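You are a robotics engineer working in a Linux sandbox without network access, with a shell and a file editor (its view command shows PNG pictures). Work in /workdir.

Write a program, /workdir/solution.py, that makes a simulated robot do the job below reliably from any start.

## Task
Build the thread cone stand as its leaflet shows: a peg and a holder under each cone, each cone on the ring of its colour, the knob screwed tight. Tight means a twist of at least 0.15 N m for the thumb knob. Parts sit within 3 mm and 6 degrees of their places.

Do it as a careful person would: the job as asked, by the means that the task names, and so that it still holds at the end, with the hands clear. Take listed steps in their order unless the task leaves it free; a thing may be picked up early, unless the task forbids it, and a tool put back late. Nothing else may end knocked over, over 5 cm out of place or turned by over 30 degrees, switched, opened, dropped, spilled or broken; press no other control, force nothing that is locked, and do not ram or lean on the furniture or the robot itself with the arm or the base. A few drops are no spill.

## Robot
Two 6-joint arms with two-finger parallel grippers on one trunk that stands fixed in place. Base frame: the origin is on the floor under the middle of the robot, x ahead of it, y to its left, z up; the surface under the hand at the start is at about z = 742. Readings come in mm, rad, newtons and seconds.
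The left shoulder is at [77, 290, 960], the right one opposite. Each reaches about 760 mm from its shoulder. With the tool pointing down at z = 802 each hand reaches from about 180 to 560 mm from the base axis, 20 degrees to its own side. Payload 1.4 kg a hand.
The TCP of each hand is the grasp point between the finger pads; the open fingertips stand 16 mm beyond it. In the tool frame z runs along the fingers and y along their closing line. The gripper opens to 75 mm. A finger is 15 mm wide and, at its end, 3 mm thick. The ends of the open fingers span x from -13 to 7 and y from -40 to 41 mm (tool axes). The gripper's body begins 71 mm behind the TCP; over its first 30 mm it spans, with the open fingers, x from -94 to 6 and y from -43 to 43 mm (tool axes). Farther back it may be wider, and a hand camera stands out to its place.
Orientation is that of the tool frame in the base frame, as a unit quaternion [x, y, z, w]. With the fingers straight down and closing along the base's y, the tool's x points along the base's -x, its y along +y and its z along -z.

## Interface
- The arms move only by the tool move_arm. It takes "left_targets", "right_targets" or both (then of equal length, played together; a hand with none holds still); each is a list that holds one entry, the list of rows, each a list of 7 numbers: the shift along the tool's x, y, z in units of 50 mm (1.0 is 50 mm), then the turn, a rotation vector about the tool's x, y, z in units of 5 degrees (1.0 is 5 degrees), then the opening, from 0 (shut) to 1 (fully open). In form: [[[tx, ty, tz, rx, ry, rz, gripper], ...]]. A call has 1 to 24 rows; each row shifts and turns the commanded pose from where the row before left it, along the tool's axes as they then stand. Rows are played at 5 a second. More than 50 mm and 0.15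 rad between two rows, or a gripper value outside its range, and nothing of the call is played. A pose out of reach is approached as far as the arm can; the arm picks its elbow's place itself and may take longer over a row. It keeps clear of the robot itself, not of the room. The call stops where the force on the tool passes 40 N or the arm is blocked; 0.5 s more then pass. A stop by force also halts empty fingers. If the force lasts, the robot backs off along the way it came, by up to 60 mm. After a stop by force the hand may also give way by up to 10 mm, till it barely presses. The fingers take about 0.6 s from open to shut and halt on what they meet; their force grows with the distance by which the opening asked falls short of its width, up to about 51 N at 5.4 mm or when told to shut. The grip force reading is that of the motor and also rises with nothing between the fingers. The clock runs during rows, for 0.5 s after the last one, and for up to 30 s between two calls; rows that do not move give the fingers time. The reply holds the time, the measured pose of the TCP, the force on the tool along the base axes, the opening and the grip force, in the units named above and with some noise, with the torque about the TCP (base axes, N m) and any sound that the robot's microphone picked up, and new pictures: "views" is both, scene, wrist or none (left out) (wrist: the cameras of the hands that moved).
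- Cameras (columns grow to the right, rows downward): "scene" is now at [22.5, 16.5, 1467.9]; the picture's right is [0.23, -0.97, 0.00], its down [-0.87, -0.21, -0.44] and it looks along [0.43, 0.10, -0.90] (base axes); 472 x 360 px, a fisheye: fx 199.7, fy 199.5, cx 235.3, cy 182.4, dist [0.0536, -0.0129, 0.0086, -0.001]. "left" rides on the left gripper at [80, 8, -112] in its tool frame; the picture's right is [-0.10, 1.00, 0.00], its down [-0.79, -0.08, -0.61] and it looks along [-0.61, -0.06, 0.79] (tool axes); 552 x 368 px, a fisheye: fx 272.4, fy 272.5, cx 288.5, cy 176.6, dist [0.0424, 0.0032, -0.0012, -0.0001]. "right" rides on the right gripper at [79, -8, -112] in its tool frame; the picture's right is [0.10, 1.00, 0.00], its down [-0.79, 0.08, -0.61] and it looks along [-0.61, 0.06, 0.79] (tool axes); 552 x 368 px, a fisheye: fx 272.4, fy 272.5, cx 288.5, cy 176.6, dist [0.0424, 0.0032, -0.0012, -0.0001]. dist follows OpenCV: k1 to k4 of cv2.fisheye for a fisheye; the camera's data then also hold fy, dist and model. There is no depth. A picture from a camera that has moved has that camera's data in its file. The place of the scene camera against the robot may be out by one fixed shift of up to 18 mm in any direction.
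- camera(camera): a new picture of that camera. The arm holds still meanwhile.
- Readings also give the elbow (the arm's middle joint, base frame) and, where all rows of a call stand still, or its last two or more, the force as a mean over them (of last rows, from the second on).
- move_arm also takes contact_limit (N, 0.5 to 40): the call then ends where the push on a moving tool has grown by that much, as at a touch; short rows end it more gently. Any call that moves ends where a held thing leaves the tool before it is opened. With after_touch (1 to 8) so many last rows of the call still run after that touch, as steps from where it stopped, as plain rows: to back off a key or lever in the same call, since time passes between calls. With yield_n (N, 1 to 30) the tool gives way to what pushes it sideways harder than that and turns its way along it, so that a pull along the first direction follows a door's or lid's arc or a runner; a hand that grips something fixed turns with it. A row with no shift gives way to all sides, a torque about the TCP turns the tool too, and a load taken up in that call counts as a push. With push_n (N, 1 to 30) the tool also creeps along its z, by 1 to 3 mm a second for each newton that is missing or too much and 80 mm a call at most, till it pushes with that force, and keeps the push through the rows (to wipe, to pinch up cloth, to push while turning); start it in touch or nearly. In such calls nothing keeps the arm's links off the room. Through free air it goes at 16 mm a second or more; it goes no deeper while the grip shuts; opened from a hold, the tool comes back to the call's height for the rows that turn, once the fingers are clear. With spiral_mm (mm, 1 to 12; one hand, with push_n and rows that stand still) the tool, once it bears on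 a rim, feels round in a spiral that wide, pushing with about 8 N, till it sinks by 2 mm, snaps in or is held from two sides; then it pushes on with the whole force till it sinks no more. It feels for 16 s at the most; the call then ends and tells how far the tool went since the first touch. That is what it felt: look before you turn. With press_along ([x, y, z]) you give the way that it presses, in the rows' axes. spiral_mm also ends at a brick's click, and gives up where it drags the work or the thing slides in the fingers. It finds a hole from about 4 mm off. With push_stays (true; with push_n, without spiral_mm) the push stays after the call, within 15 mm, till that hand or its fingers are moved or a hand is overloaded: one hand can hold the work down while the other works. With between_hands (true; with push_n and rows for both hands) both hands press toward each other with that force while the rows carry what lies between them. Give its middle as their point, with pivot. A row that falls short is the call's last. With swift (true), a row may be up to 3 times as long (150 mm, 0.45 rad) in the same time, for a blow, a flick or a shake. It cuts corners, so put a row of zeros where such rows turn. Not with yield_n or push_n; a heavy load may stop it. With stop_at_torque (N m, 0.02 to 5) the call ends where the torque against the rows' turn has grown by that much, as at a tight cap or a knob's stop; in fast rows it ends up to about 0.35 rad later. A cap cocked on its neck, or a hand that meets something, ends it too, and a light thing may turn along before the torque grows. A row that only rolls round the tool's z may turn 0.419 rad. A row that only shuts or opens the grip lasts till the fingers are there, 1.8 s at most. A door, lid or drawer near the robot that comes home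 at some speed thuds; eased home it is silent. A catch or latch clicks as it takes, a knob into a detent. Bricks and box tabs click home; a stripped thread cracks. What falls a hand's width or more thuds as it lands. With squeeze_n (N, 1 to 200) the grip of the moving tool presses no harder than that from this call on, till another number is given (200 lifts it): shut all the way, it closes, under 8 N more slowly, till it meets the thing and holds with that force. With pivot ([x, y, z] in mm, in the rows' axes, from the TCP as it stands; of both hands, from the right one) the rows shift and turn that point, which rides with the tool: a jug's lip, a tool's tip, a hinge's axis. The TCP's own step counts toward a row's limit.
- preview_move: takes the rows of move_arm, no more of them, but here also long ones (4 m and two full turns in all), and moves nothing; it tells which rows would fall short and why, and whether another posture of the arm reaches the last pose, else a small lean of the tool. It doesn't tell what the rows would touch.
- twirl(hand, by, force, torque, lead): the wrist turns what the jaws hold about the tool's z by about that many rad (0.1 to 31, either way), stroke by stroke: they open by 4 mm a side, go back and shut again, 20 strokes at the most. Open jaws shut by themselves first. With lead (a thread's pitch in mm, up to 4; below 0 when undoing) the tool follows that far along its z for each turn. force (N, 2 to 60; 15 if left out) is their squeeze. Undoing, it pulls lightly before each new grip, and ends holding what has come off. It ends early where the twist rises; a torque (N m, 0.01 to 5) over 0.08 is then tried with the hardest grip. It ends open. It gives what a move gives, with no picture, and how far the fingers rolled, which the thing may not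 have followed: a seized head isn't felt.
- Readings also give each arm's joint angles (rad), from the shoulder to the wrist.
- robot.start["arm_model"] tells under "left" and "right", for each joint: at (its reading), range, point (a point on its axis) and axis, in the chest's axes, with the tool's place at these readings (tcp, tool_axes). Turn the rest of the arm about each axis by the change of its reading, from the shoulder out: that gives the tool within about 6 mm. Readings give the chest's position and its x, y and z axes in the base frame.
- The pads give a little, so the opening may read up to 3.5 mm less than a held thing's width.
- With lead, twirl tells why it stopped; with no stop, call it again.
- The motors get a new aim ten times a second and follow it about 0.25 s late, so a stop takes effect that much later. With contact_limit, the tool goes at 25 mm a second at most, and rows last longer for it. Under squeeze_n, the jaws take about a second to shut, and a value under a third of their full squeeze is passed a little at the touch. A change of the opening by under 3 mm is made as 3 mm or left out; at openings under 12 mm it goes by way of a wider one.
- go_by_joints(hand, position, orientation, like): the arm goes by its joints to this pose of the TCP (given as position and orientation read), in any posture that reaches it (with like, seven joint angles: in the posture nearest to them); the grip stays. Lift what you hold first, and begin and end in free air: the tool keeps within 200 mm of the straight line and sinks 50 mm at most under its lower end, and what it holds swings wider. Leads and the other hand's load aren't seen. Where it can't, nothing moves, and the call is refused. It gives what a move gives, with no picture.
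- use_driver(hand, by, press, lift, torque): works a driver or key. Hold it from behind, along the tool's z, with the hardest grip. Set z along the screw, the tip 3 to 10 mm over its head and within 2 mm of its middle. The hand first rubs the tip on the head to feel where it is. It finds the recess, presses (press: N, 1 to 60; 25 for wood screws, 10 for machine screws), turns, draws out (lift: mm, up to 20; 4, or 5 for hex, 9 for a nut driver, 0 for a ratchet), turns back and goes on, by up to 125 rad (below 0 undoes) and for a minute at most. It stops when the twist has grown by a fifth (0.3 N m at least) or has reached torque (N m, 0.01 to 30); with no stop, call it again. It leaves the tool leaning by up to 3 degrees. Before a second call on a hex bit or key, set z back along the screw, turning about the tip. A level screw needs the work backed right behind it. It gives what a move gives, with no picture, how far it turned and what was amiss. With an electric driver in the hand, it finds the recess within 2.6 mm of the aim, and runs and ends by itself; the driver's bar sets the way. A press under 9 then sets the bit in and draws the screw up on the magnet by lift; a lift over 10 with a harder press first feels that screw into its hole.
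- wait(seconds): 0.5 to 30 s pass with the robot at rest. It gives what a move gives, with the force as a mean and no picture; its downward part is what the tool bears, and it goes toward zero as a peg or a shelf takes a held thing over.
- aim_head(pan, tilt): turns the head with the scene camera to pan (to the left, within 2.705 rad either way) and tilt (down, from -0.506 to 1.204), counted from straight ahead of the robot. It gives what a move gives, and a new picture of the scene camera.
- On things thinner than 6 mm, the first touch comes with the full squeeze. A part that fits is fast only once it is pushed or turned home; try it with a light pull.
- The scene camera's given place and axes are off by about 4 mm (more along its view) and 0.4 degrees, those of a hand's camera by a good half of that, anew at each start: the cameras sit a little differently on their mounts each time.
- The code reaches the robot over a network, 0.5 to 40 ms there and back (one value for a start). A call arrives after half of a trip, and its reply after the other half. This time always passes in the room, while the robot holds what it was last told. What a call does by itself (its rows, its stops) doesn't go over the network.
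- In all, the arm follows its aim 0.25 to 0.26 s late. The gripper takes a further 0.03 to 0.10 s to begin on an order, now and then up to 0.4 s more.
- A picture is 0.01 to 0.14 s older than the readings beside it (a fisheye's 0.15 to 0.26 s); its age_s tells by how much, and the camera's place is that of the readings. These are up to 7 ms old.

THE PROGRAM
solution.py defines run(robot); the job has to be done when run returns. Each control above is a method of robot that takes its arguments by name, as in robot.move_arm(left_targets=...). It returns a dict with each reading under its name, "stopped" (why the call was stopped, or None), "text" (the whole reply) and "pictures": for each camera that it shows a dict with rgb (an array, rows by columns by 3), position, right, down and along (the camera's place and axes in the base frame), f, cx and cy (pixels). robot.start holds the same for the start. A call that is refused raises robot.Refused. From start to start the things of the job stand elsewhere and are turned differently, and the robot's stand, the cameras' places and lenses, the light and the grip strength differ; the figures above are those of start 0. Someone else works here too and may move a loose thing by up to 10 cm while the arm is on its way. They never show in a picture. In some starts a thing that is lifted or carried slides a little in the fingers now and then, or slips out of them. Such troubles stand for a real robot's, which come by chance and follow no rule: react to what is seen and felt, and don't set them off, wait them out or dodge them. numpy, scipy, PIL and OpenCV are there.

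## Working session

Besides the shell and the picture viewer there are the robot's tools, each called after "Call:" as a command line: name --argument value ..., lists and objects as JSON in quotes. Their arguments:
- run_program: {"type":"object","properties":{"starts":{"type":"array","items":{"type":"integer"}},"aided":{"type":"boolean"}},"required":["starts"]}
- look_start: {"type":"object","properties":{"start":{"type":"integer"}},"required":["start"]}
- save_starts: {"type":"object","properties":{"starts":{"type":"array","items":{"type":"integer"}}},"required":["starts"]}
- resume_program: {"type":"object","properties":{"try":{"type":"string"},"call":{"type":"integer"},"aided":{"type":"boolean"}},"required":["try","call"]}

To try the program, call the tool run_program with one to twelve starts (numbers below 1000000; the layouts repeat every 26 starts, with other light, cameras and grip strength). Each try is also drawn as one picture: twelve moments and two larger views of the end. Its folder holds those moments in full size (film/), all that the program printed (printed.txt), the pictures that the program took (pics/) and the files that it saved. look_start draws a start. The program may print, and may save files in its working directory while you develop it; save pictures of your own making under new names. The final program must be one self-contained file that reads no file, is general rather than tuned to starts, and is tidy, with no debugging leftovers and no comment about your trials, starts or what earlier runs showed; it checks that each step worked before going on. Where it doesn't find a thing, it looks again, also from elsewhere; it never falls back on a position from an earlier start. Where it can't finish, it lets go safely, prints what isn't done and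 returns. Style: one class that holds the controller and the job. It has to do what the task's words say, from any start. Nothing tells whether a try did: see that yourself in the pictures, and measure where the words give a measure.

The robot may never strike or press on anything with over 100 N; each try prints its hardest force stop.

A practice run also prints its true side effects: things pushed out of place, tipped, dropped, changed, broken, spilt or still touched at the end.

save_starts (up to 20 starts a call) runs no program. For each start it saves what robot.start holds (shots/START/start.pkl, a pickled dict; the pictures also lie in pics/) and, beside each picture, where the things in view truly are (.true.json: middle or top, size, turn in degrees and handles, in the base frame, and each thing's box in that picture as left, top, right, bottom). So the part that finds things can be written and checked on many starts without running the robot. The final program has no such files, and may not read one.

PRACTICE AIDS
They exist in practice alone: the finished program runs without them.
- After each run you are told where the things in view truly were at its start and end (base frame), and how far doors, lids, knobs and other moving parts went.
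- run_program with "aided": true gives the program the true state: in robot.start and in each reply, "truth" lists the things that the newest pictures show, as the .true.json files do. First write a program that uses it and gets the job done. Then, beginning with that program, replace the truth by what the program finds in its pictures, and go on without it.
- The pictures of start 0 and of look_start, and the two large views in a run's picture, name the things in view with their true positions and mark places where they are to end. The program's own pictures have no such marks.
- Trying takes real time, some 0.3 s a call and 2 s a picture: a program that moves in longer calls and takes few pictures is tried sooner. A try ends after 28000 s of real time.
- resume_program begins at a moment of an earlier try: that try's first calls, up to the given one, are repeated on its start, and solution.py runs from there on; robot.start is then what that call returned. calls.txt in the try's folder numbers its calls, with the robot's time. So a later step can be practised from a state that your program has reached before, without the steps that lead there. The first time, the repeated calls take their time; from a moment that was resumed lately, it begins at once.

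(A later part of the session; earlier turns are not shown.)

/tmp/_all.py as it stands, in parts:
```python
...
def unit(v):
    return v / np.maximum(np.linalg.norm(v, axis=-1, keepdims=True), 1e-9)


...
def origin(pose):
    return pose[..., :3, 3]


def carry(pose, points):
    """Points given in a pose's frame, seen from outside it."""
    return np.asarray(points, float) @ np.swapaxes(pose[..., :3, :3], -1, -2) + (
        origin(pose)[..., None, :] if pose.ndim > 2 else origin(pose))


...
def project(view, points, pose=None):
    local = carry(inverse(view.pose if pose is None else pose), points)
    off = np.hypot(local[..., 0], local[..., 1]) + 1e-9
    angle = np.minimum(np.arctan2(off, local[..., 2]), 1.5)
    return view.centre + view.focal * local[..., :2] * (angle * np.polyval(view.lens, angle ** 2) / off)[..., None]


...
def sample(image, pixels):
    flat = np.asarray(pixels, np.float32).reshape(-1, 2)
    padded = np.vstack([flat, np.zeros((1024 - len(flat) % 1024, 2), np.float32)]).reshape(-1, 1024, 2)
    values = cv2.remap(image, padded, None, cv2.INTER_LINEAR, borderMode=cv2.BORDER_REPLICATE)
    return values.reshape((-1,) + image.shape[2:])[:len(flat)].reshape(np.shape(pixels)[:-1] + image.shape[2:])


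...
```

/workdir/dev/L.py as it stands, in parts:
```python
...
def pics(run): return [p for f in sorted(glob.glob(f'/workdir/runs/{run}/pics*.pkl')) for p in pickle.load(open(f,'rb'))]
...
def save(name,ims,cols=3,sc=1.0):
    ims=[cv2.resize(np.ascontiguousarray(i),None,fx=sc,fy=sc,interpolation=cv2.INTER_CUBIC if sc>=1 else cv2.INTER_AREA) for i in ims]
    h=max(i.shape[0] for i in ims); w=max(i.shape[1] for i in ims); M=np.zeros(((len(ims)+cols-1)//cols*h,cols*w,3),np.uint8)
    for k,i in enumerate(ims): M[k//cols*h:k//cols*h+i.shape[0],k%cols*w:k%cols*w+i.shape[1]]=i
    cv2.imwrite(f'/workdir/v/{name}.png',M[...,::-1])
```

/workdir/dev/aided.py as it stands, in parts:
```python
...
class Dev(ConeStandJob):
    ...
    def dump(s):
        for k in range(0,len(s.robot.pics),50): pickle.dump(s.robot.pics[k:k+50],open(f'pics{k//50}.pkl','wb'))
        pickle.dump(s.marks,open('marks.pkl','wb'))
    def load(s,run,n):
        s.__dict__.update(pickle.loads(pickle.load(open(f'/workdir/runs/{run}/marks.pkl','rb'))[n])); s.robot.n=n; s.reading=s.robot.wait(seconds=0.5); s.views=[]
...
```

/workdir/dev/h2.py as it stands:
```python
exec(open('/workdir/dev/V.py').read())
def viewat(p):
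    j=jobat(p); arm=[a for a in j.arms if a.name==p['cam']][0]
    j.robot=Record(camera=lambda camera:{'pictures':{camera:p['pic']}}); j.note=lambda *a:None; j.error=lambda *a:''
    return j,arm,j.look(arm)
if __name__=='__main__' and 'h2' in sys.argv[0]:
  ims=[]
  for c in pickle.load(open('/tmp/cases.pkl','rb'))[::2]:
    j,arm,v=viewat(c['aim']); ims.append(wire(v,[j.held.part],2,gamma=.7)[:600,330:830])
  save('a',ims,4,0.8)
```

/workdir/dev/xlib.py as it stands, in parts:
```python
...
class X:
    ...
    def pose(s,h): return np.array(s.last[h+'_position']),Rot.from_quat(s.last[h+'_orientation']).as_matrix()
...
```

Call:
run_program --starts '[53,54,57,60,61,64,67,59]' --aided true

```text
start 53: the program ran to its end; ended at 681 s after 358 calls; force stops 0; side effects: none; picture: runs/027_start53/film.png
truly, at the start (base frame, mm): cone stand base middle [493.0, -108.0, 750.0], turned 0.0 degrees; spool peg middle [536.0, 248.0, 791.0], turned -102.0 degrees; cone holder middle [301.0, 113.0, 751.0], turned -100.0 degrees; red thread cone middle [478.0, -281.0, 794.0], turned 29.0 degrees; spool peg middle [526.0, 199.0, 791.0], turned -102.0 degrees; cone holder middle [274.0, -45.0, 751.0], turned -104.0 degrees; yellow thread cone middle [283.0, -241.0, 794.0], turned 38.0 degrees; spool peg middle [515.0, 150.0, 791.0], turned -102.0 degrees; cone holder middle [275.0, -119.0, 751.0], turned -177.0 degrees; green thread cone middle [489.0, -406.0, 794.0], turned -101.0 degrees; spool peg middle [505.0, 101.0, 791.0], turned -102.0 degrees; cone holder middle [623.0, 80.0, 751.0], turned 85.0 degrees; blue thread cone middle [376.0, -504.0, 794.0], turned -40.0 degrees; square mast middle [495.0, 52.0, 849.0], turned -102.0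 degrees; thread guide cross middle [305.0, -378.0, 746.0], turned -180.0 degrees; thumb knob middle [494.0, 318.0, 747.0], turned 69.0 degrees
truly, at the end (base frame, mm): cone stand base middle [493.0, -108.0, 750.0], turned 0.0 degrees; spool peg middle [521.0, -44.0, 769.0], turned -119.0 degrees; cone holder middle [301.0, 113.0, 751.0], turned -100.0 degrees; red thread cone middle [478.0, -281.0, 794.0], turned 29.0 degrees; cone holder middle [274.0, -45.0, 751.0], turned -104.0 degrees; yellow thread cone middle [283.0, -241.0, 794.0], turned 38.0 degrees; spool peg middle [441.0, -56.0, 793.0], turned -134.0 degrees; cone holder middle [275.0, -119.0, 751.0], turned -177.0 degrees; green thread cone middle [489.0, -406.0, 794.0], turned -101.0 degrees; cone holder middle [623.0, 80.0, 751.0], turned 85.0 degrees; blue thread cone middle [376.0, -504.0, 794.0], turned -40.0 degrees; square mast middle [494.0, 52.0, 849.0], turned -101.0 degrees; thread guide cross middle [305.0, -378.0, 746.0], turned -180.0 degrees; thumb knob middle [494.0, 318.0, 747.0], turned 69.0 degrees
Looking again, because the peg is not at its seat.
Looking again, because the peg can't be brought to its place.
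Looking again, because the peg can't be brought to its place.
Looking again, because the peg can't be brought to its place.
Looking again, because the peg can't be brought to its place.
Not in place: peg, mast, holder, holder, holder, holder, blue cone, green cone, red cone, yellow cone, cross, knob

start 54: the program ran to its end; ended at 1410 s after 796 calls; force stops 0; side effects: none; picture: runs/027_start54/film.png
truly, at the start (base frame, mm): cone stand base middle [511.0, -31.0, 745.0], turned -179.0 degrees; spool peg middle [528.0, 335.0, 785.0], turned -89.0 degrees; cone holder middle [300.0, 184.0, 746.0], turned -1.0 degrees; red thread cone middle [561.0, -337.0, 789.0], turned -94.0 degrees; spool peg middle [529.0, 285.0, 785.0], turned -89.0 degrees; cone holder middle [309.0, 2.0, 746.0], turned 87.0 degrees; yellow thread cone middle [505.0, -196.0, 789.0], turned -163.0 degrees; spool peg middle [530.0, 235.0, 785.0], turned -89.0 degrees; cone holder middle [377.0, 121.0, 746.0], turned 64.0 degrees; green thread cone middle [305.0, -135.0, 789.0], turned 165.0 degrees; spool peg middle [531.0, 185.0, 785.0], turned -89.0 degrees; cone holder middle [650.0, 278.0, 746.0], turned 58.0 degrees; blue thread cone middle [448.0, -347.0, 789.0], turned 160.0 degrees; square mast middle [532.0, 135.0, 844.0], turned -89.0 degrees; thread guide cross middle [321.0, -353.0, 741.0], turned -163.0 degrees; thumb knob middle [389.0, 376.0, 741.0], turned 28.0 degrees
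truly, at the end (base frame, mm): cone stand base middle [510.0, -30.0, 745.0], turned -179.0 degrees; red thread cone middle [562.0, 24.0, 815.0], turned -139.0 degrees; cone holder middle [505.0, -108.0, 772.0], turned 65.0 degrees; yellow thread cone middle [456.0, 21.0, 815.0], turned -154.0 degrees; green thread cone middle [460.0, -82.0, 815.0], turned 164.0 degrees; blue thread cone middle [565.0, -92.0, 815.0], turned -115.0 degrees; square mast middle [510.0, -30.0, 846.0], turned -89.0 degrees; thread guide cross middle [574.0, -45.0, 778.0], turned -97.0 degrees; thumb knob middle [389.0, 376.0, 741.0], turned 28.0 degrees
Looking again, because the holder did not go in.
Looking again, because the cross is not at its seat.
Looking again, because no cross is to be seen.
Looking again, because no cross is to be seen.
Looking again, because no cross is to be seen.
Not in place: cross, knob

start 57: the program ran to its end; ended at 1055 s after 636 calls; force stops 0; side effects: none; picture: runs/027_start57/film.png
truly, at the start (base frame, mm): cone stand base middle [429.0, -140.0, 744.0], turned 166.0 degrees; spool peg middle [592.0, 228.0, 785.0], turned -103.0 degrees; cone holder middle [635.0, -1.0, 745.0], turned -166.0 degrees; red thread cone middle [530.0, -328.0, 788.0], turned -61.0 degrees; spool peg middle [580.0, 179.0, 785.0], turned -103.0 degrees; cone holder middle [422.0, 119.0, 745.0], turned -177.0 degrees; yellow thread cone middle [570.0, -239.0, 788.0], turned 83.0 degrees; spool peg middle [569.0, 130.0, 785.0], turned -103.0 degrees; cone holder middle [463.0, 236.0, 745.0], turned -68.0 degrees; green thread cone middle [392.0, -543.0, 788.0], turned 93.0 degrees; spool peg middle [557.0, 81.0, 785.0], turned -103.0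 degrees; cone holder middle [638.0, 95.0, 745.0], turned -101.0 degrees; blue thread cone middle [254.0, -264.0, 788.0], turned -147.0 degrees; square mast middle [546.0, 33.0, 843.0], turned -103.0 degrees; thread guide cross middle [397.0, -333.0, 740.0], turned 154.0 degrees; thumb knob middle [358.0, 171.0, 741.0], turned 60.0 degrees
truly, at the end (base frame, mm): cone stand base middle [429.0, -131.0, 744.0], turned 54.0 degrees; red thread cone middle [440.0, -203.0, 814.0], turned -162.0 degrees; yellow thread cone middle [502.0, -120.0, 814.0], turned 150.0 degrees; green thread cone middle [417.0, -60.0, 814.0], turned 39.0 degrees; blue thread cone middle [357.0, -144.0, 814.0], turned 111.0 degrees; square mast middle [429.0, -131.0, 845.0], turned 144.0 degrees; thread guide cross middle [429.0, -131.0, 933.0], turned 52.0 degrees
Looking again, because the fingers missed the knob.
The knob goes no farther, and may not be home.
The stand is built.

start 60: the program ran to its end; ended at 1093 s after 656 calls; force stops 0; side effects: none; picture: runs/027_start60/film.png
truly, at the start (base frame, mm): cone stand base middle [389.0, -79.0, 745.0], turned -90.0 degrees; spool peg middle [604.0, 298.0, 786.0], turned -104.0 degrees; cone holder middle [577.0, -82.0, 746.0], turned 102.0 degrees; red thread cone middle [528.0, -456.0, 789.0], turned -31.0 degrees; spool peg middle [591.0, 250.0, 786.0], turned -104.0 degrees; cone holder middle [354.0, 287.0, 746.0], turned -70.0 degrees; yellow thread cone middle [573.0, -269.0, 789.0], turned -101.0 degrees; spool peg middle [579.0, 202.0, 786.0], turned -104.0 degrees; cone holder middle [588.0, -188.0, 746.0], turned -52.0 degrees; green thread cone middle [411.0, -309.0, 789.0],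 turned 6.0 degrees; spool peg middle [567.0, 153.0, 786.0], turned -104.0 degrees; cone holder middle [229.0, -96.0, 746.0], turned 9.0 degrees; blue thread cone middle [646.0, -355.0, 789.0], turned 84.0 degrees; square mast middle [554.0, 105.0, 844.0], turned -104.0 degrees; thread guide cross middle [277.0, -309.0, 741.0], turned -20.0 degrees; thumb knob middle [367.0, 383.0, 742.0], turned -39.0 degrees
truly, at the end (base frame, mm): cone stand base middle [388.0, -78.0, 745.0], turned -91.0 degrees; red thread cone middle [337.0, -27.0, 815.0], turned 81.0 degrees; yellow thread cone middle [333.0, -130.0, 815.0], turned -59.0 degrees; green thread cone middle [439.0, -131.0, 815.0], turned 5.0 degrees; blue thread cone middle [439.0, -27.0, 815.0], turned 70.0 degrees; square mast middle [388.0, -78.0, 846.0], turned 179.0 degrees; thread guide cross middle [388.0, -78.0, 934.0], turned -91.0 degrees; thumb knob middle [367.0, 4.0, 768.0], turned 112.0 degrees
Looking again, because the fingers missed the knob.
Looking again, because the fingers missed the knob.
Looking again, because the fingers missed the knob.
The knob goes no farther, and may not be home.
The stand is built.

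start 61: the program ran to its end; ended at 1037 s after 593 calls; force stops 0; side effects: none; picture: runs/027_start61/film.png
truly, at the start (base frame, mm): cone stand base middle [401.0, -171.0, 755.0], turned -16.0 degrees; spool peg middle [645.0, 143.0, 796.0], turned -114.0 degrees; cone holder middle [433.0, 182.0, 756.0], turned 31.0 degrees; red thread cone middle [384.0, -531.0, 799.0], turned -113.0 degrees; spool peg middle [624.0, 97.0, 796.0], turned -114.0 degrees; cone holder middle [440.0, 280.0, 756.0], turned 32.0 degrees; yellow thread cone middle [549.0, -293.0, 799.0], turned 75.0 degrees; spool peg middle [604.0, 52.0, 796.0], turned -114.0 degrees; cone holder middle [432.0, 21.0, 756.0], turned -147.0 degrees; green thread cone middle [522.0, -451.0, 799.0], turned 164.0 degrees; spool peg middle [583.0, 6.0, 796.0], turned -114.0 degrees; cone holder middle [532.0, 338.0, 756.0], turned 101.0 degrees; blue thread cone middle [600.0, -185.0, 799.0], turned 42.0 degrees; square mast middle [563.0, -39.0, 854.0], turned -114.0 degrees; thread guide cross middle [274.0, -429.0, 751.0], turned -175.0 degrees; thumb knob middle [392.0, 117.0, 752.0], turned -112.0 degrees
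truly, at the end (base frame, mm): cone stand base middle [399.0, -169.0, 755.0], turned -16.0 degrees; red thread cone middle [336.0, -205.0, 825.0], turned -62.0 degrees; yellow thread cone middle [436.0, -234.0, 825.0], turned 63.0 degrees; green thread cone middle [463.0, -135.0, 825.0], turned -180.0 degrees; blue thread cone middle [364.0, -103.0, 825.0], turned -52.0 degrees; square mast middle [399.0, -169.0, 856.0], turned -106.0 degrees; thread guide cross middle [274.0, -429.0, 751.0], turned -175.0 degrees; thumb knob middle [392.0, 117.0, 752.0], turned -112.0 degrees
Looking again, because the cross can't be brought to its place.
Looking again, because the cross can't be brought to its place.
Looking again, because the cross can't be brought to its place.
Looking again, because the cross can't be brought to its place.
Looking again, because the cross can't be brought to its place.
Not in place: cross, knob

start 64: the program ran to its end; ended at 1243 s after 722 calls; force stops 0; side effects: none; picture: runs/027_start64/film.png
truly, at the start (base frame, mm): cone stand base middle [501.0, 111.0, 762.0], turned -78.0 degrees; spool peg middle [441.0, 465.0, 802.0], turned -72.0 degrees; cone holder middle [291.0, 157.0, 763.0], turned 40.0 degrees; red thread cone middle [660.0, -137.0, 806.0], turned 64.0 degrees; spool peg middle [456.0, 417.0, 802.0], turned -72.0 degrees; cone holder middle [369.0, 248.0, 763.0], turned -34.0 degrees; yellow thread cone middle [512.0, -46.0, 806.0], turned 28.0 degrees; spool peg middle [472.0, 370.0, 802.0], turned -72.0 degrees; cone holder middle [261.0, 485.0, 763.0], turned 30.0 degrees; green thread cone middle [323.0, 19.0, 806.0], turned -140.0 degrees; spool peg middle [487.0, 322.0, 802.0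], turned -72.0 degrees; cone holder middle [493.0, 576.0, 763.0], turned 112.0 degrees; blue thread cone middle [604.0, -41.0, 806.0], turned -179.0 degrees; square mast middle [502.0, 274.0, 861.0], turned -72.0 degrees; thread guide cross middle [388.0, -140.0, 758.0], turned 51.0 degrees; thumb knob middle [292.0, 299.0, 758.0], turned 28.0 degrees
truly, at the end (base frame, mm): cone stand base middle [500.0, 109.0, 762.0], turned -77.0 degrees; red thread cone middle [436.0, 148.0, 832.0], turned 58.0 degrees; yellow thread cone middle [460.0, 46.0, 832.0], turned 35.0 degrees; green thread cone middle [563.0, 71.0, 832.0], turned -115.0 degrees; blue thread cone middle [538.0, 172.0, 832.0], turned 112.0 degrees; square mast middle [500.0, 110.0, 863.0], turned -77.0 degrees; thread guide cross middle [500.0, 109.0, 951.0], turned 103.0 degrees; thumb knob middle [476.0, 172.0, 790.0], turned -167.0 degrees
Looking again, because the holder is not at its seat.
Looking again, because the fingers missed the knob.
Looking again, because the fingers missed the knob.
The knob goes no farther, and may not be home.
The stand is built.

start 67: the program ran to its end; ended at 972 s after 526 calls; force stops 0; side effects: none; picture: runs/027_start67/film.png
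truly, at the start (base frame, mm): cone stand base middle [503.0, 52.0, 745.0], turned -176.0 degrees; spool peg middle [427.0, 408.0, 785.0], turned -78.0 degrees; cone holder middle [316.0, 235.0, 746.0], turned -133.0 degrees; red thread cone middle [300.0, -56.0, 789.0], turned 39.0 degrees; spool peg middle [438.0, 359.0, 785.0], turned -78.0 degrees; cone holder middle [321.0, 161.0, 746.0], turned -100.0 degrees; yellow thread cone middle [285.0, 52.0, 789.0], turned -166.0 degrees; spool peg middle [449.0, 310.0, 785.0], turned -78.0 degrees; cone holder middle [671.0, 302.0, 746.0], turned -160.0 degrees; green thread cone middle [586.0, -113.0, 789.0], turned -132.0 degrees; spool peg middle [459.0, 261.0, 785.0], turned -78.0 degrees; cone holder middle [271.0, 453.0, 746.0], turned 79.0 degrees; blue thread cone middle [569.0, -225.0, 789.0], turned 161.0 degrees; square mast middle [470.0, 212.0, 844.0], turned -78.0 degrees; thread guide cross middle [397.0, -215.0, 741.0], turned -135.0 degrees; thumb knob middle [318.0, 351.0, 741.0], turned -48.0 degrees
truly, at the end (base frame, mm): cone stand base middle [503.0, 52.0, 745.0], turned -177.0 degrees; spool peg middle [448.0, 101.0, 788.0], turned -110.0 degrees; red thread cone middle [551.0, 108.0, 815.0], turned 117.0 degrees; yellow thread cone middle [285.0, 52.0, 789.0], turned -166.0 degrees; cone holder middle [448.0, 101.0, 772.0], turned 170.0 degrees; green thread cone middle [453.0, -5.0, 815.0], turned -105.0 degrees; blue thread cone middle [556.0, 1.0, 815.0], turned -136.0 degrees; square mast middle [503.0, 51.0, 846.0], turned -87.0 degrees; thread guide cross middle [397.0, -215.0, 741.0], turned -135.0 degrees; thumb knob middle [318.0, 351.0, 741.0], turned -48.0 degrees
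Looking again, because the green cone is no longer where it was.
Looking again, because no cone is to be seen.
Looking again, because no cone is to be seen.
Looking again, because no cone is to be seen.
Looking again, because no cone is to be seen.
Not in place: yellow cone, cross, knob

start 59: the program ran to its end; ended at 339 s after 148 calls; force stops 0; side effects: none; picture: runs/027_start59/film.png
truly, at the start (base frame, mm): cone stand base middle [357.0, -13.0, 758.0], turned -78.0 degrees; spool peg middle [358.0, 346.0, 799.0], turned -78.0 degrees; cone holder middle [556.0, 20.0, 759.0], turned -102.0 degrees; red thread cone middle [442.0, -281.0, 802.0], turned 133.0 degrees; spool peg middle [369.0, 297.0, 799.0], turned -78.0 degrees; cone holder middle [483.0, 187.0, 759.0], turned -46.0 degrees; yellow thread cone middle [538.0, -368.0, 802.0], turned 4.0 degrees; spool peg middle [379.0, 248.0, 799.0], turned -78.0 degrees; cone holder middle [215.0, 298.0, 759.0], turned 138.0 degrees; green thread cone middle [335.0, -373.0, 802.0], turned -89.0 degrees; spool peg middle [390.0, 199.0, 799.0], turned -78.0 degrees; cone holder middle [498.0, 298.0, 759.0], turned 154.0 degrees; blue thread cone middle [556.0, -147.0, 802.0], turned -160.0 degrees; square mast middle [401.0, 151.0, 857.0], turned -78.0 degrees; thread guide cross middle [297.0, -218.0, 754.0], turned 101.0 degrees; thumb knob middle [189.0, 41.0, 755.0], turned -12.0 degrees
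truly, at the end (base frame, mm): cone stand base middle [357.0, -13.0, 758.0], turned -78.0 degrees; spool peg middle [358.0, 346.0, 799.0], turned -78.0 degrees; cone holder middle [556.0, 20.0, 759.0], turned -102.0 degrees; red thread cone middle [442.0, -281.0, 802.0], turned 133.0 degrees; spool peg middle [369.0, 297.0, 799.0], turned -78.0 degrees; cone holder middle [483.0, 187.0, 759.0], turned -46.0 degrees; yellow thread cone middle [538.0, -368.0, 802.0], turned 4.0 degrees; spool peg middle [379.0, 248.0, 799.0], turned -78.0 degrees; cone holder middle [215.0, 298.0, 759.0], turned 138.0 degrees; green thread cone middle [335.0, -373.0, 802.0], turned -89.0 degrees; spool peg middle [390.0, 199.0, 799.0], turned -78.0 degrees; cone holder middle [498.0, 298.0, 759.0], turned 154.0 degrees; blue thread cone middle [556.0, -147.0, 802.0], turned -160.0 degrees; square mast middle [401.0, 151.0, 857.0], turned -78.0 degrees; thread guide cross middle [297.0, -218.0, 754.0], turned 101.0 degrees
Looking again, because the knob is no longer where it was.
Looking again, because the knob is no longer where it was.
Looking again, because the knob is no longer where it was.
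Looking again, because the knob is no longer where it was.
Looking again, because the knob is no longer where it was.
Not in place: peg, peg, peg, peg, mast, holder, holder, holder, holder, blue cone, green cone, red cone, yellow cone, cross, knob
```

```bash
cd /workdir; cat > dev/s.sh <<'E'
# usage: s.sh run : outline of a run
sed 's/\[ */[/g; s/  */ /g; s/ \]/]/g; s/\.0\b//g; s/,//g' /workdir/runs/$1/notes.txt | grep -E '=====|MISSED|VERIFY|TROUBLE|SLID|RELAY|LOST|TEXT|Error' | sed 's/ base \[.*//' | awk '/=====|RELAY/{printf "\n%s",$1} {$1="";$2=""; printf "%s;",substr($0,2,90)}' | sed 's/=====//; s/VERIFY [a-z]*\( cone\)\?/V/g; s/  */ /g' | cut -c1-${2:-260}; echo
E
for s in 53 54; do sh dev/s.sh 027_start$s; done
```

```text
53 peg left 40.00 39.37 [538.3 257.1 748.] green; MISSED; MISSED; MISSED; MISSED; MISSED; V 0 [-0.5 -0.7 -1.] 0.13 0.84 true [-24. 12. -23.5] tilt 90;
140 FINISH peg right 20.00 31.36; V 0 [-0.5 0.2 -6.9] 0.25 0.83 true [-24. 12. -23.5] tilt 90; TROUBLE the peg is not at its seat;
164 peg left 50.00 34.17 [507.5 110.1 748.] yellow; V 0 [-0.2 -0.4 0.5] 0.91 0.84 true [0. 1. 0.5] tilt 1;
194 FINISH peg right 20.00 31.46; V 0.52 [0. -0.3 -1.8] 0.89 0.87 true [0. 1. 0.5] tilt 1; V 0.00 [-0.1 0.2 -1.3] 0.94 0.89 true [0. 1. 0.5] tilt 1;
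208 peg left 40.00 39.75 [527.3 208.1 748.] red; V 12.07 [0.2 0.4 10.6] 0.92 0.93 true [-1. 1. 12.5] tilt 3;
245 FINISH peg right 10.00 32.59; V 10.64 [0. -0.2 9.7] 0.86 0.92 true [-1. 1. 12.5] tilt 3; V 0.00 [0.2 -0.8 -2.1] 0.91 0.88 true [0. 0. 0.5] tilt 1;
262 peg left 20.00 45.61 [517.8 158.3 748.] blue; V 0.00 [-0.2 -0.3 -1.4] 0.92 0.88 true [0. 0. 0.5] tilt 0; TROUBLE the peg can't be brought to its place; TROUBLE the peg can't be brought to its place; TROUBLE the peg can't be brought to its place; TROUBLE th


53 peg left 30.00 41.12 [550.7 280.6 748.] red; V 0.00 [-0.3 -0.4 -1.] 0.97 0.89 true [1.1 -0.1 -0.5] tilt 1;
84 peg left 50.00 23.73 [551.6 180.6 748.] blue; V 5.54 [-0.9 -0.7 4.2] 0.97 0.87 true [1.9 -1.1 4.5] tilt 3;
114 FINISH peg right 30.00 29.49; V 4.23 [0.2 -0.5 3.4] 0.87 0.90 true [1.9 -1.1 4.5] tilt 3; V 0.00 [0. 0.1 -1.6] 0.95 0.87 true [0.9 -0.1 -0.5] tilt 0;
131 peg left 30.00 45.14 [550.5 330.1 748.] green; V 0.00 [0.1 0.2 -0.7] 0.91 0.89 true [0.9 -0.9 -0.5] tilt 0;
164 peg left 10.00 45.63 [551.4 230.8 748.] yellow; V 0.00 [-0. -0.2 -2.5] 0.82 0.87 true [0.1 -0.9 -0.5] tilt 1;
190 mast left 40.00 41.79 [552.4 129.9 748.] None; V 0.00 [-0.2 -2. -1.] 0.95 0.87 true [-0. -1. -0.] tilt 0;
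217 holder left -20.00 32.40 [396. 118.3 742.] red; V 0.00 [-0.8 0.5 1.7] 0.95 0.88 true [-0.9 -1.1 -0.] tilt 0;
240 holder left 40.00 38.95 [674.2 271.7 742.] yellow; V 1.64 [0.3 0.4 -1.] 1.00 0.94 true [0.1 -1.9 -0.] tilt 0;
273 FINISH holder left 30.00 21.57; V 0 [0.1 0.4 -1.3] 0.95 0.91 true [0.1 -1.9 -0.] tilt 0; V 0.00 [1.8 -0.6 -2.] 1.00 0.92 true [-1. 1. 0.] tilt 0;
285 holder right 40.00 39.65 [321.2 183.5 742.] green; V 0.00 [-0.8 0.1 -0.4] 0.97 0.94 true [0. 1. 0.] tilt 0;
314 holder right 30.00 -52.39 [326.1 1.3 742.] blue; MISSED; MISSED; MISSED; MISSED; MISSED; MISSED; MISSED; MISSED; TROUBLE the holder did not go in; MISSED; MISSED; MISSED; MISSED; MISSED; V 0.00 [-0.5 0. -15.6] 0.49 0.47 true [23.1 13.5 -0.] tilt 0;
475 yellow cone left 50.00 41.87 [520.4 -202.1 742.] yellow; V 0.00 [0.2 -1. 0.4] 0.86 1.00 true [1.1 0.1 -0.] tilt 0;
501 blue cone right 60.00 36.21 [460.4 -353.4 742.] blue; MISSED; MISSED; MISSED; MISSED; MISSED; MISSED; V 0.00 [-1.2 -1. 1.1] 0.78 0.84 true [1. 7.9 -0.] tilt 0;
563 green cone right 30.00 42.70 [320.5 -137.5 742.] green; V 0.00 [0.2 0. -2.6] 0.81 1.00 true [-1.1 -0.9 -0.] tilt 0;
584 RELAY red cone right [574.3 -344. 742.] [530. -245. 742.] 62.25;
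600 red cone left 60.00 36.59 [529.3 -246. 741.4] red; V 0.00 [-0.8 -0.1 1.6] 0.85 0.84 true [-0.9 -0.1 -0.] tilt 0;
624 cross right 40.00 38.71 [333.3 -357.3 742.] None; MISSED; MISSED; MISSED; MISSED; MISSED; V 4.16 [0.4 -0.1 5.3] 0.15 0.98 true [-63.7 16.1 -156.] tilt 14;
731 FINISH cross right 40.00 -4.30; V 4.16 [0.1 0.8 7.1] 0.16 0.99 true [-63.7 16.1 -156.] tilt 14; TROUBLE the cross is not at its seat; TROUBLE no cross is to be seen; TROUBLE no cross is to be seen; TROUBLE no cross is to be seen;
```

```bash
cd /workdir; cat > dev/c.sh <<'E'
# usage: c.sh run from to [width] [keep rot?] (compact trace)
R='s/ rot \[[^]]*\]//'; [ -n "$5" ] && R='s/zzz//'
sed 's/\[ */[/g; s/  */ /g; s/ \]/]/g' /workdir/runs/$1/notes.txt | grep -v 'SEARCH\|MARK' | awk -v a=$2 -v b=$3 '$1>=a && $1<=b {if($3=="base"||$3=="====="||$3=="NO")printf "\n%s",$1; $1="";$2=""; print}' | sed 's/ T \[[^]]*\]$//; s/,//g; s/\.0\b//g; s/\. / /g; s/\.\]/]/g' | sed "$R" | sed '/drag\|hover\|upright/s/ F \[.*//' | cut -c1-${4:-130} | awk 'NF==0{printf "\n";next}{printf "%s;",$0}' | sed 's/  */ /g'; echo
E
sh dev/c.sh 027_start53 53 140
```

```text
 REPORT co8 co4 co3 co1 ma2 pe1 pe3 pe2 pe3 cr3 ho2 ho2 ho2 ho1 kn4;
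53 ===== peg left 40.00 39.37 [538.3 257.1 748] green; inspect [0.3 -2.2 1.7] 0.71 0.88 err [3 -3.8 1.2] tilt 0/0; gripped [0.3 0.8 -1.5] 8.60 49.80; hold [-0.2 0.4 0.2] [0.3 0 -0] 0.80 0.69 err [3.1 -3.1 1.7] tilt 1.2/0 -> [3.5 -2.9 1.9] tilt 1/0 gap 8.60; bring peg 32.68 [-0.9 0.5 0];
63 base 0.52 0.52 [-0.8 -1.3 0.6] [0.1 -0 -0.1]; hold [0.7 -0.2 0.1] [0.3 -0.1 0] 0.56 0.68 err [-0.2 -0.2 -0.9] tilt 0.1/1 -> [0.3 -0.6 -0.8] tilt 0.2/1 gap 8.60; hover [-5.6 0 5.4]; touch [-4.8 1.1 0.1] F [-3.1 2 2.6]; drag 0.8 [-1.9 -0 -0.4]; drag 1.2 [-1 0.3 -0.9]; drag 1.6 [0.7 0.7 -1.1]; drag 2 [1.4 -1.1 -1.5]; drag 2.3 [4.1 2.9 -2.1]; upright [4.6 -0.6 -0.9]; push 6 [-3.8 1.2 17.6] F [-0.5 -0.4 8.5]; push 9 [-3.2 1.2 17.7] F [0.1 -0.5 10.8]; MISSED;
79 base 0.57 0.57 [0.2 -0.2 1.2] [0.1 -0 0.1]; hold [0.1 -0.2 0.1] [0 -0 0] 0.50 0.67 err [-2 0.7 -0.9] tilt 0.9/6 -> [-2 0.5 -0.8] tilt 0.9/6 gap 8.60; hover [-5.7 0.1 5]; touch [-4 1.6 -1.6] F [-0.1 0 3.9]; drag 0.8 [-3.5 0.7 -0.1]; drag 1.2 [-0.4 0.7 -1.1]; drag 1.6 [2.7 1.4 -2.3]; drag 2 [4.7 -1.5 -3.5]; upright [5.2 -0.4 -0.4]; push 6 [-2.8 0.7 17.8] F [-0.2 0.5 6]; push 9 [-5 1.6 17.4] F [-0.2 -1 10.6]; MISSED;
94 base 0.57 0.57 [-0.1 0.2 1.2] [0.1 0 -0]; hold [-0.2 0.1 -0.6] [0 0 0] 0.59 0.72 err [-4.5 2.4 -2] tilt 0.6/18 -> [-4.6 2.6 -2.6] tilt 0.6/18 gap 8.60; hover [-5 -0.3 4.5]; touch [1.5 0.4 -7.3] F [-1.3 0.9 1.9]; upright [6.6 -1.2 -2.4]; push 6 [-5.3 2.3 16] F [-0.6 0.7 9.4]; push 9 [-8.2 2.2 15.2] F [-2 1.5 10.6]; pull [12.6 -11.9 30.8] F [0.4 -0.7 -0.8]; MISSED;
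106 base 0.55 0.55 [0.1 0.2 1.1] [0.1 0 -0]; hold [-0.4 -0.1 -1.3] [-0 0 0] 0.57 0.71 err [-6.8 3.7 -3.3] tilt 0.6/26 -> [-7.3 3.8 -4.6] tilt 0.6/26 gap 8.60; hover [-5.4 -0.6 5]; touch [5.5 -0.3 -12.6] F [0.7 -0.7 1.9]; upright [8 0.4 -5]; push 6 [-6.4 3.9 13.4] F [-3 2.2 6.1]; push 9 [-7.6 4 12.7] F [-1 0.8 11.9]; pull [10.7 -9.3 25.1] F [-6.5 5.3 0]; MISSED;
117 base 0.55 0.56 [-0.5 -0.6 1] [0.1 0 -0.1]; hold [0.1 0.1 -0.7] [0.1 -0 -0] 0.57 0.71 err [-7.6 4.4 -4.7] tilt 0.5/29 -> [-7.4 4.5 -5.4] tilt 0.6/29 gap 8.60; hover [-6.5 0.1 5.9]; touch [7.5 -0.8 -15.1] F [1.1 -0.2 2.4]; upright [11.1 -2.3 -7.2]; push 6 [-8.3 6.9 11.5] F [1.8 -1.3 9.8]; push 9 [-9.9 6.7 10.4] F [-4.9 4.2 10.6]; pull [11.9 -10.4 26.9] F [6.9 -4.1 0.6]; MISSED;
128 base 0.55 0.55 [-0.3 -0.1 1.2] [0.2 -0 -0]; hold [-0.4 -0.1 -0.9] [0 0 0] 0.53 0.73 err [-7.8 4.3 -6.7] tilt 0.6/32 -> [-8.2 4.4 -7.7] tilt 0.6/32 gap 8.60; hover [-5.1 0.2 4.1]; touch [10.1 -2.8 -18] F [1.1 0.6 1.2]; upright [12 -2.3 -9.4]; push 10 [-33.4 21.2 -19.8] F [0.7 0.5 6]; eased [-37.4 23.7 -29.4] F [3 -1.5 -1.4];
140 base 0.77 0.83 [-0.3 -0.2 0.8] [0.2 0 0.1]; VERIFY peg 0 [-0.5 -0.7 -1] 0.13 0.84 true [-24 12 -23.5] tilt 90 base [493 -108 750] 0;
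140 ===== FINISH peg right 20.00 31.36;
```

```bash
cd /workdir; cat > dev/h5.py <<'E'
exec(open('/workdir/dev/h2.py').read())
C=[c['aim'] for c in pickle.load(open('/tmp/cases.pkl','rb'))]+[p for p in pics('027_start53') if p['n'] in (63,79,94,106,117,128)]
pickle.dump(C,open('/tmp/aims.pkl','wb'))
ims=[]
for p in C:
    j,arm,v=viewat(p); P=j.held.part.pose
    ax=carry(P,np.outer(np.arange(-45,125,.25),Z)); side=unit(np.cross(P[:3,2],origin(P)-origin(v.pose)))
    px=project(v,ax[:,None]+np.arange(-12,12,.25)[:,None]*side,v.pose[None])
    im=(255*(sample(v.rgb,px)/255.)**.7).astype(np.uint8); im[[180,560],:12]=255
    ims.append(im)
save('a',ims,15,1)
E
python dev/h5.py
```

```text
(no output)
```

View /workdir/v/a.png

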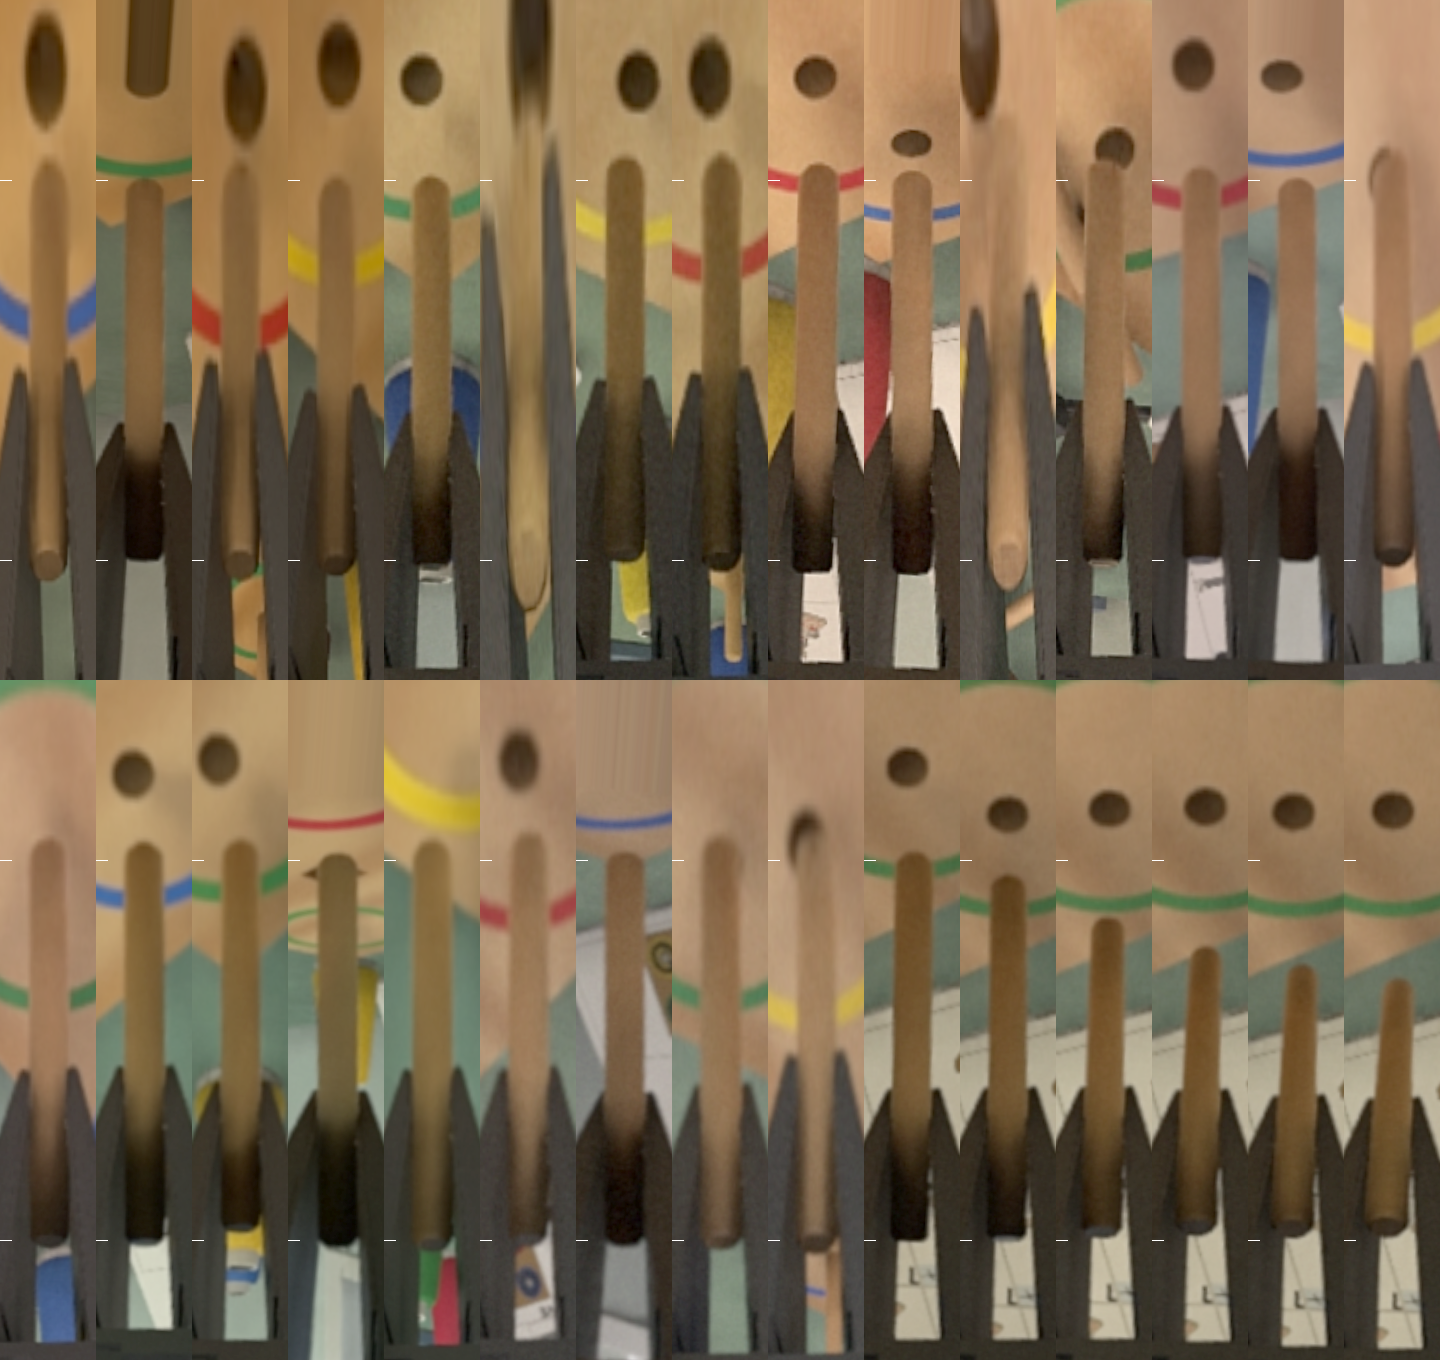

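```bash
cd /workdir; for s in 57 60 61 64 67; do sh dev/s.sh 027_start$s 230 | sed 's/ \[[0-9. -]*\] [a-zA-Z]*;/;/; s/0\.00/0/g; s/\.00//g' | grep -E 'MISSED|TROUBLE|SLID|LOST|TEXT|knob|cross|FINISH [^p]' ; echo; done
```

```text
281 FINISH holder right -20 20.19; V 0 [-0.1 -0.4 -0.7] 0.86 0.86 true [0.4 0.1 0.] tilt 0; V 0 [-0.3 -0.5 0.5] 0.93 0.88 true [0.4 0.1 0.] tilt 0;
321 FINISH holder right 20 18.67; V 0 [-0.1 -0.9 -0.8] 0.90 0.91 true [0.8 0.8 0.] tilt 0; V 0 [-0.2 -1.1 -1.2] 0.97 0.92 true [0.8 0.8 0.] tilt 0;
366 FINISH holder left 30 21.05; V 0 [0.3 0. -0.8] 0.95 0.92 true [0.2 -0.6 0.] tilt 0; V 0 [-0. -0.2 -0.6] 1 0.93 true [0.2 -0.6 0.] tilt 0;
408 FINISH holder right -20 19.92; V 0 [-0.2 0.2 -1.3] 0.88 0.86 true [0.8 -0.8 0.] tilt 0; V 0 [-0.2 -0.1 -2.5] 0.96 0.88 true [0.6 0.2 0.] tilt 0;
505 cross right 10 43.21; V 1.88 [-1.3 -0.1 0.9] 0.87 0.84 true [0. 0. 0.] tilt 0;
528 FINISH cross right 10 30.75; V 0.92 [-1.2 -0.2 0.7] 0.81 0.85 true [0. 0. 0.] tilt 0; V 0 [-0.9 0.6 0.6] 0.87 0.84 true [0.2 -1. 0.] tilt 0;
542 knob right 20 41.62; V 6.60 [-2.7 -0.3 5.9] 0.88 1 true [5.1 0.2 8.5] tilt 16;
564 FINISH knob right 10 82.76; V 5.90 [-3.1 0.1 6.1] 0.81 1 true [5.1 0.2 8.5] tilt 16; TEXT ['heard: thud']; V 6.49 [-0.1 -0.8 -2.7] 0.42 1 true [23.4 -21.3 -184.5] tilt 0;
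583 FINISH knob right 20 76.62; V 0 [0.2 0. -4.6] 0.31 1 true [23.4 -21.3 -184.5] tilt 0; TROUBLE the fingers missed the knob;
613 FINISH knob right 10 82.42; V 0 [-0.4 -1.2 -18.2] 0.64 0.75 true [23.4 -21.3 -184.5] tilt 0; V 5.17 [-0.3 -0.3 -12.7] 0.72 0.87 true [22.5 -20.7 -184.5] tilt 0;

267 FINISH holder right -20 20.20; V 0 [0.6 0.3 -1.1] 0.93 0.88 true [-0.9 0.1 0.] tilt 0; V 0 [0.4 0.5 -0.1] 0.99 0.86 true [-0.9 0.1 0.] tilt 0;
310 FINISH holder left 30 21.63; V 0 [-0.2 0. -1.4] 0.95 0.93 true [-0.1 -0.9 0.] tilt 0; V 0 [-0.3 -0.4 -1.3] 1 0.93 true [0.9 -0.9 0.] tilt 0;
322 holder right 40 39.46; MISSED; MISSED; V 1.23 [-0.7 -0.1 -0.7] 0.98 0.93 true [0.9 -0.1 0.] tilt 0;
378 FINISH holder right 30 21.35; V 0 [-0.3 0.1 -1.4] 0.95 0.93 true [0.9 -0.1 0.] tilt 0; V 0 [-0.2 1.3 -1.8] 1 0.92 true [-0.1 -1.1 0.] tilt 0;
488 cross right 10 41.91; V 3.54 [-0.9 -0.4 0.8] 0.90 0.82 true [1. 0. 0.] tilt 0;
512 FINISH cross right 10 30.78; V 0.80 [-1. -0.4 0.3] 0.86 0.83 true [1. 0. 0.] tilt 0; V 0 [-0.6 -0.5 0.8] 0.91 0.82 true [1. 0. 0.] tilt 0;
525 knob left 30 40.60; SLID 0.57 0.90; TEXT ['heard: thud']; V 7.73 [1.4 -0.3 -1.7] 0.45 1 true [-81.6 -22.4 -184.5] tilt 180;
552 FINISH knob right 10 98.97; V 0 [1.6 0.1 -17.5] 0.61 0.79 true [-81.6 -22.4 -184.5] tilt 180; TROUBLE the fingers missed the knob;
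588 FINISH knob right 10 93.20; V 0 [-0.5 -0.8 -5.5] 0.37 0.97 true [-81.6 -22.4 -184.5] tilt 180; TROUBLE the fingers missed the knob;
620 FINISH knob right 10 93.57; V 0 [1.5 0.3 -16.7] 0.55 0.78 true [-81.6 -22.4 -184.5] tilt 180; TROUBLE the fingers missed the knob;

351 FINISH holder left 30 21.59; V 0.12 [-0.2 0.3 -1.4] 0.94 0.92 true [-0.5 0.6 -0.] tilt 0; V 0 [-0.2 1.4 0.] 0.98 0.93 true [-0.5 0.6 -0.] tilt 0;
363 holder right 40 39.29; MISSED; MISSED; MISSED; V 0 [-1. -0.5 -0.3] 0.96 0.93 true [-0.6 -0.5 -0.] tilt 0;
491 red cone right 40 43.73; V 0 [1.1 -0.2 0.1] 0.90 0.91 true [1.4 0. -0.] tilt 0; TROUBLE the cross can't be brought to its place; TROUBLE the cross can't be brought to its place; TROUBLE the cross c

215 holder right 40 40.59; MISSED; MISSED; MISSED; V 1.90 [-0.7 0.2 -0.8] 0.96 0.93 true [-0.1 -2. 0.] tilt 0;
292 FINISH holder right 30 21.84; V 0 [-0.5 0.4 -1.4] 0.92 0.93 true [-0.1 -2. 0.] tilt 0; V 0 [-1.3 -0.5 -0.2] 0.99 0.93 true [0.6 -0.2 0.] tilt 0;
304 holder left 40 40.53; MISSED; MISSED; V 1.30 [-1. -0.1 -0.2] 1 0.94 true [-0.2 -0.6 0.] tilt 0;
362 FINISH holder left 30 21.67; V 0 [-0.1 -0.1 -1.3] 0.95 0.93 true [-0.2 -0.6 0.] tilt 0; V 0 [-1. 0.1 -0.3] 1 0.94 true [-0.2 -0.6 0.] tilt 0;
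404 FINISH holder right 60 -22.03; V 32.95 [0.5 -0.1 29.5] 0.28 0.93 true [-0.1 -0.4 0.] tilt 0; TROUBLE the holder is not at its seat;
455 FINISH holder right 60 -24.35; V 0 [-0.3 -0.2 -0.5] 0.82 0.94 true [-0.1 -0.4 0.] tilt 0; V 0 [-0.1 -0.1 -0.4] 0.80 0.93 true [-1. -0.1 0.] tilt 0;
467 blue cone left 50 35.07; SLID 0.69 0.86; V 0 [-0.3 0.3 2.] 0.83 0.86 true [-1.8 -0.6 0.] tilt 0;
495 FINISH blue cone left -20 24.01; V 2.04 [-0.4 0.3 -3.1] 0.76 1 true [-1.8 -0.6 0.] tilt 0; V 0 [0.5 -0.4 -1.7] 0.88 1 true [-0.8 -0.8 0.] tilt 0;
530 green cone right 60 26.09; MISSED; V 1.33 [-0.2 0.2 0.9] 0.74 0.86 true [0.9 -0.6 0.] tilt 0;
559 FINISH green cone right 60 -16.70; V 0.86 [-0.6 0.2 -2.8] 0.56 0.62 true [0.9 -0.6 0.] tilt 0; V 0 [0.8 0.2 1.6] 0.77 1 true [-0.8 0.8 0.] tilt 0;
592 cross left 30 42.01; V 0 [-1.3 1.2 0.6] 0.91 0.94 true [-1. 0.2 0.] tilt 0;
617 knob left 30 37.55; SLID 0.62 0.89; TEXT ['heard: thud']; V 7.54 [1.3 0.5 -1.6] 0.52 1 true [-66.8 -9.2 -179.5] tilt 90;
643 FINISH knob left 30 66.75; V 0 [-0.2 0.8 -4.5] 0.41 0.98 true [-66.8 -9.2 -179.5] tilt 90; TROUBLE the fingers missed the knob;
673 FINISH knob left 30 66.75; V 0 [-0.1 0.3 -4.] 0.42 0.99 true [-66.8 -9.2 -179.5] tilt 90; TEXT ['stopped in row 9 (left hand): the held thing left the tool; the commanded pose is ; V 0.31 [-1.2 1. -2.2] 0.53 1 true [-66.
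691 FINISH knob left 30 66.75; V 0 [-0.4 0.7 -2.2] 0.41 1 true [-66.8 -9.2 -179.5] tilt 90; TROUBLE the fingers missed the knob;

228 FINISH holder left -20 19.19; V 0 [-0.7 -0.1 -1.6] 0.90 0.86 true [1.2 -0.4 -0.] tilt 0; V 0 [-0.2 0.4 -1.8] 0.97 0.88 true [1.2 -0.4 -0.] tilt 0;
295 FINISH holder right 30 20.74; V 0 [-0.4 0.1 -1.7] 0.96 0.92 true [0.9 1.3 -0.] tilt 0; V 0 [-0.7 -0.8 -0.1] 1 0.93 true [0.8 0.3 -0.] tilt 0;
307 holder left 40 40.77; MISSED; MISSED; V 1.78 [0.1 0.4 -1.] 0.99 0.93 true [1.4 0.1 -0.] tilt 0;
365 FINISH holder left 30 21.83; V 0 [0.1 0.5 -1.3] 0.93 0.92 true [1.4 0.1 -0.] tilt 0; V 0 [0.5 0.1 -0.6] 1 0.93 true [0.4 0.2 -0.] tilt 0;
419 green cone right 40 43.76; TROUBLE the green cone is no longer where it was; TROUBLE no cone is to be seen;
463 green cone right 40 43.77; V 0 [1.8 -0.3 -0.4] 0.90 1 true [0.9 2.3 -0.] tilt 0; TROUBLE no cone is to be seen; TROUBLE no cone is to be seen; TROUBLE no cone is to be seen;
```

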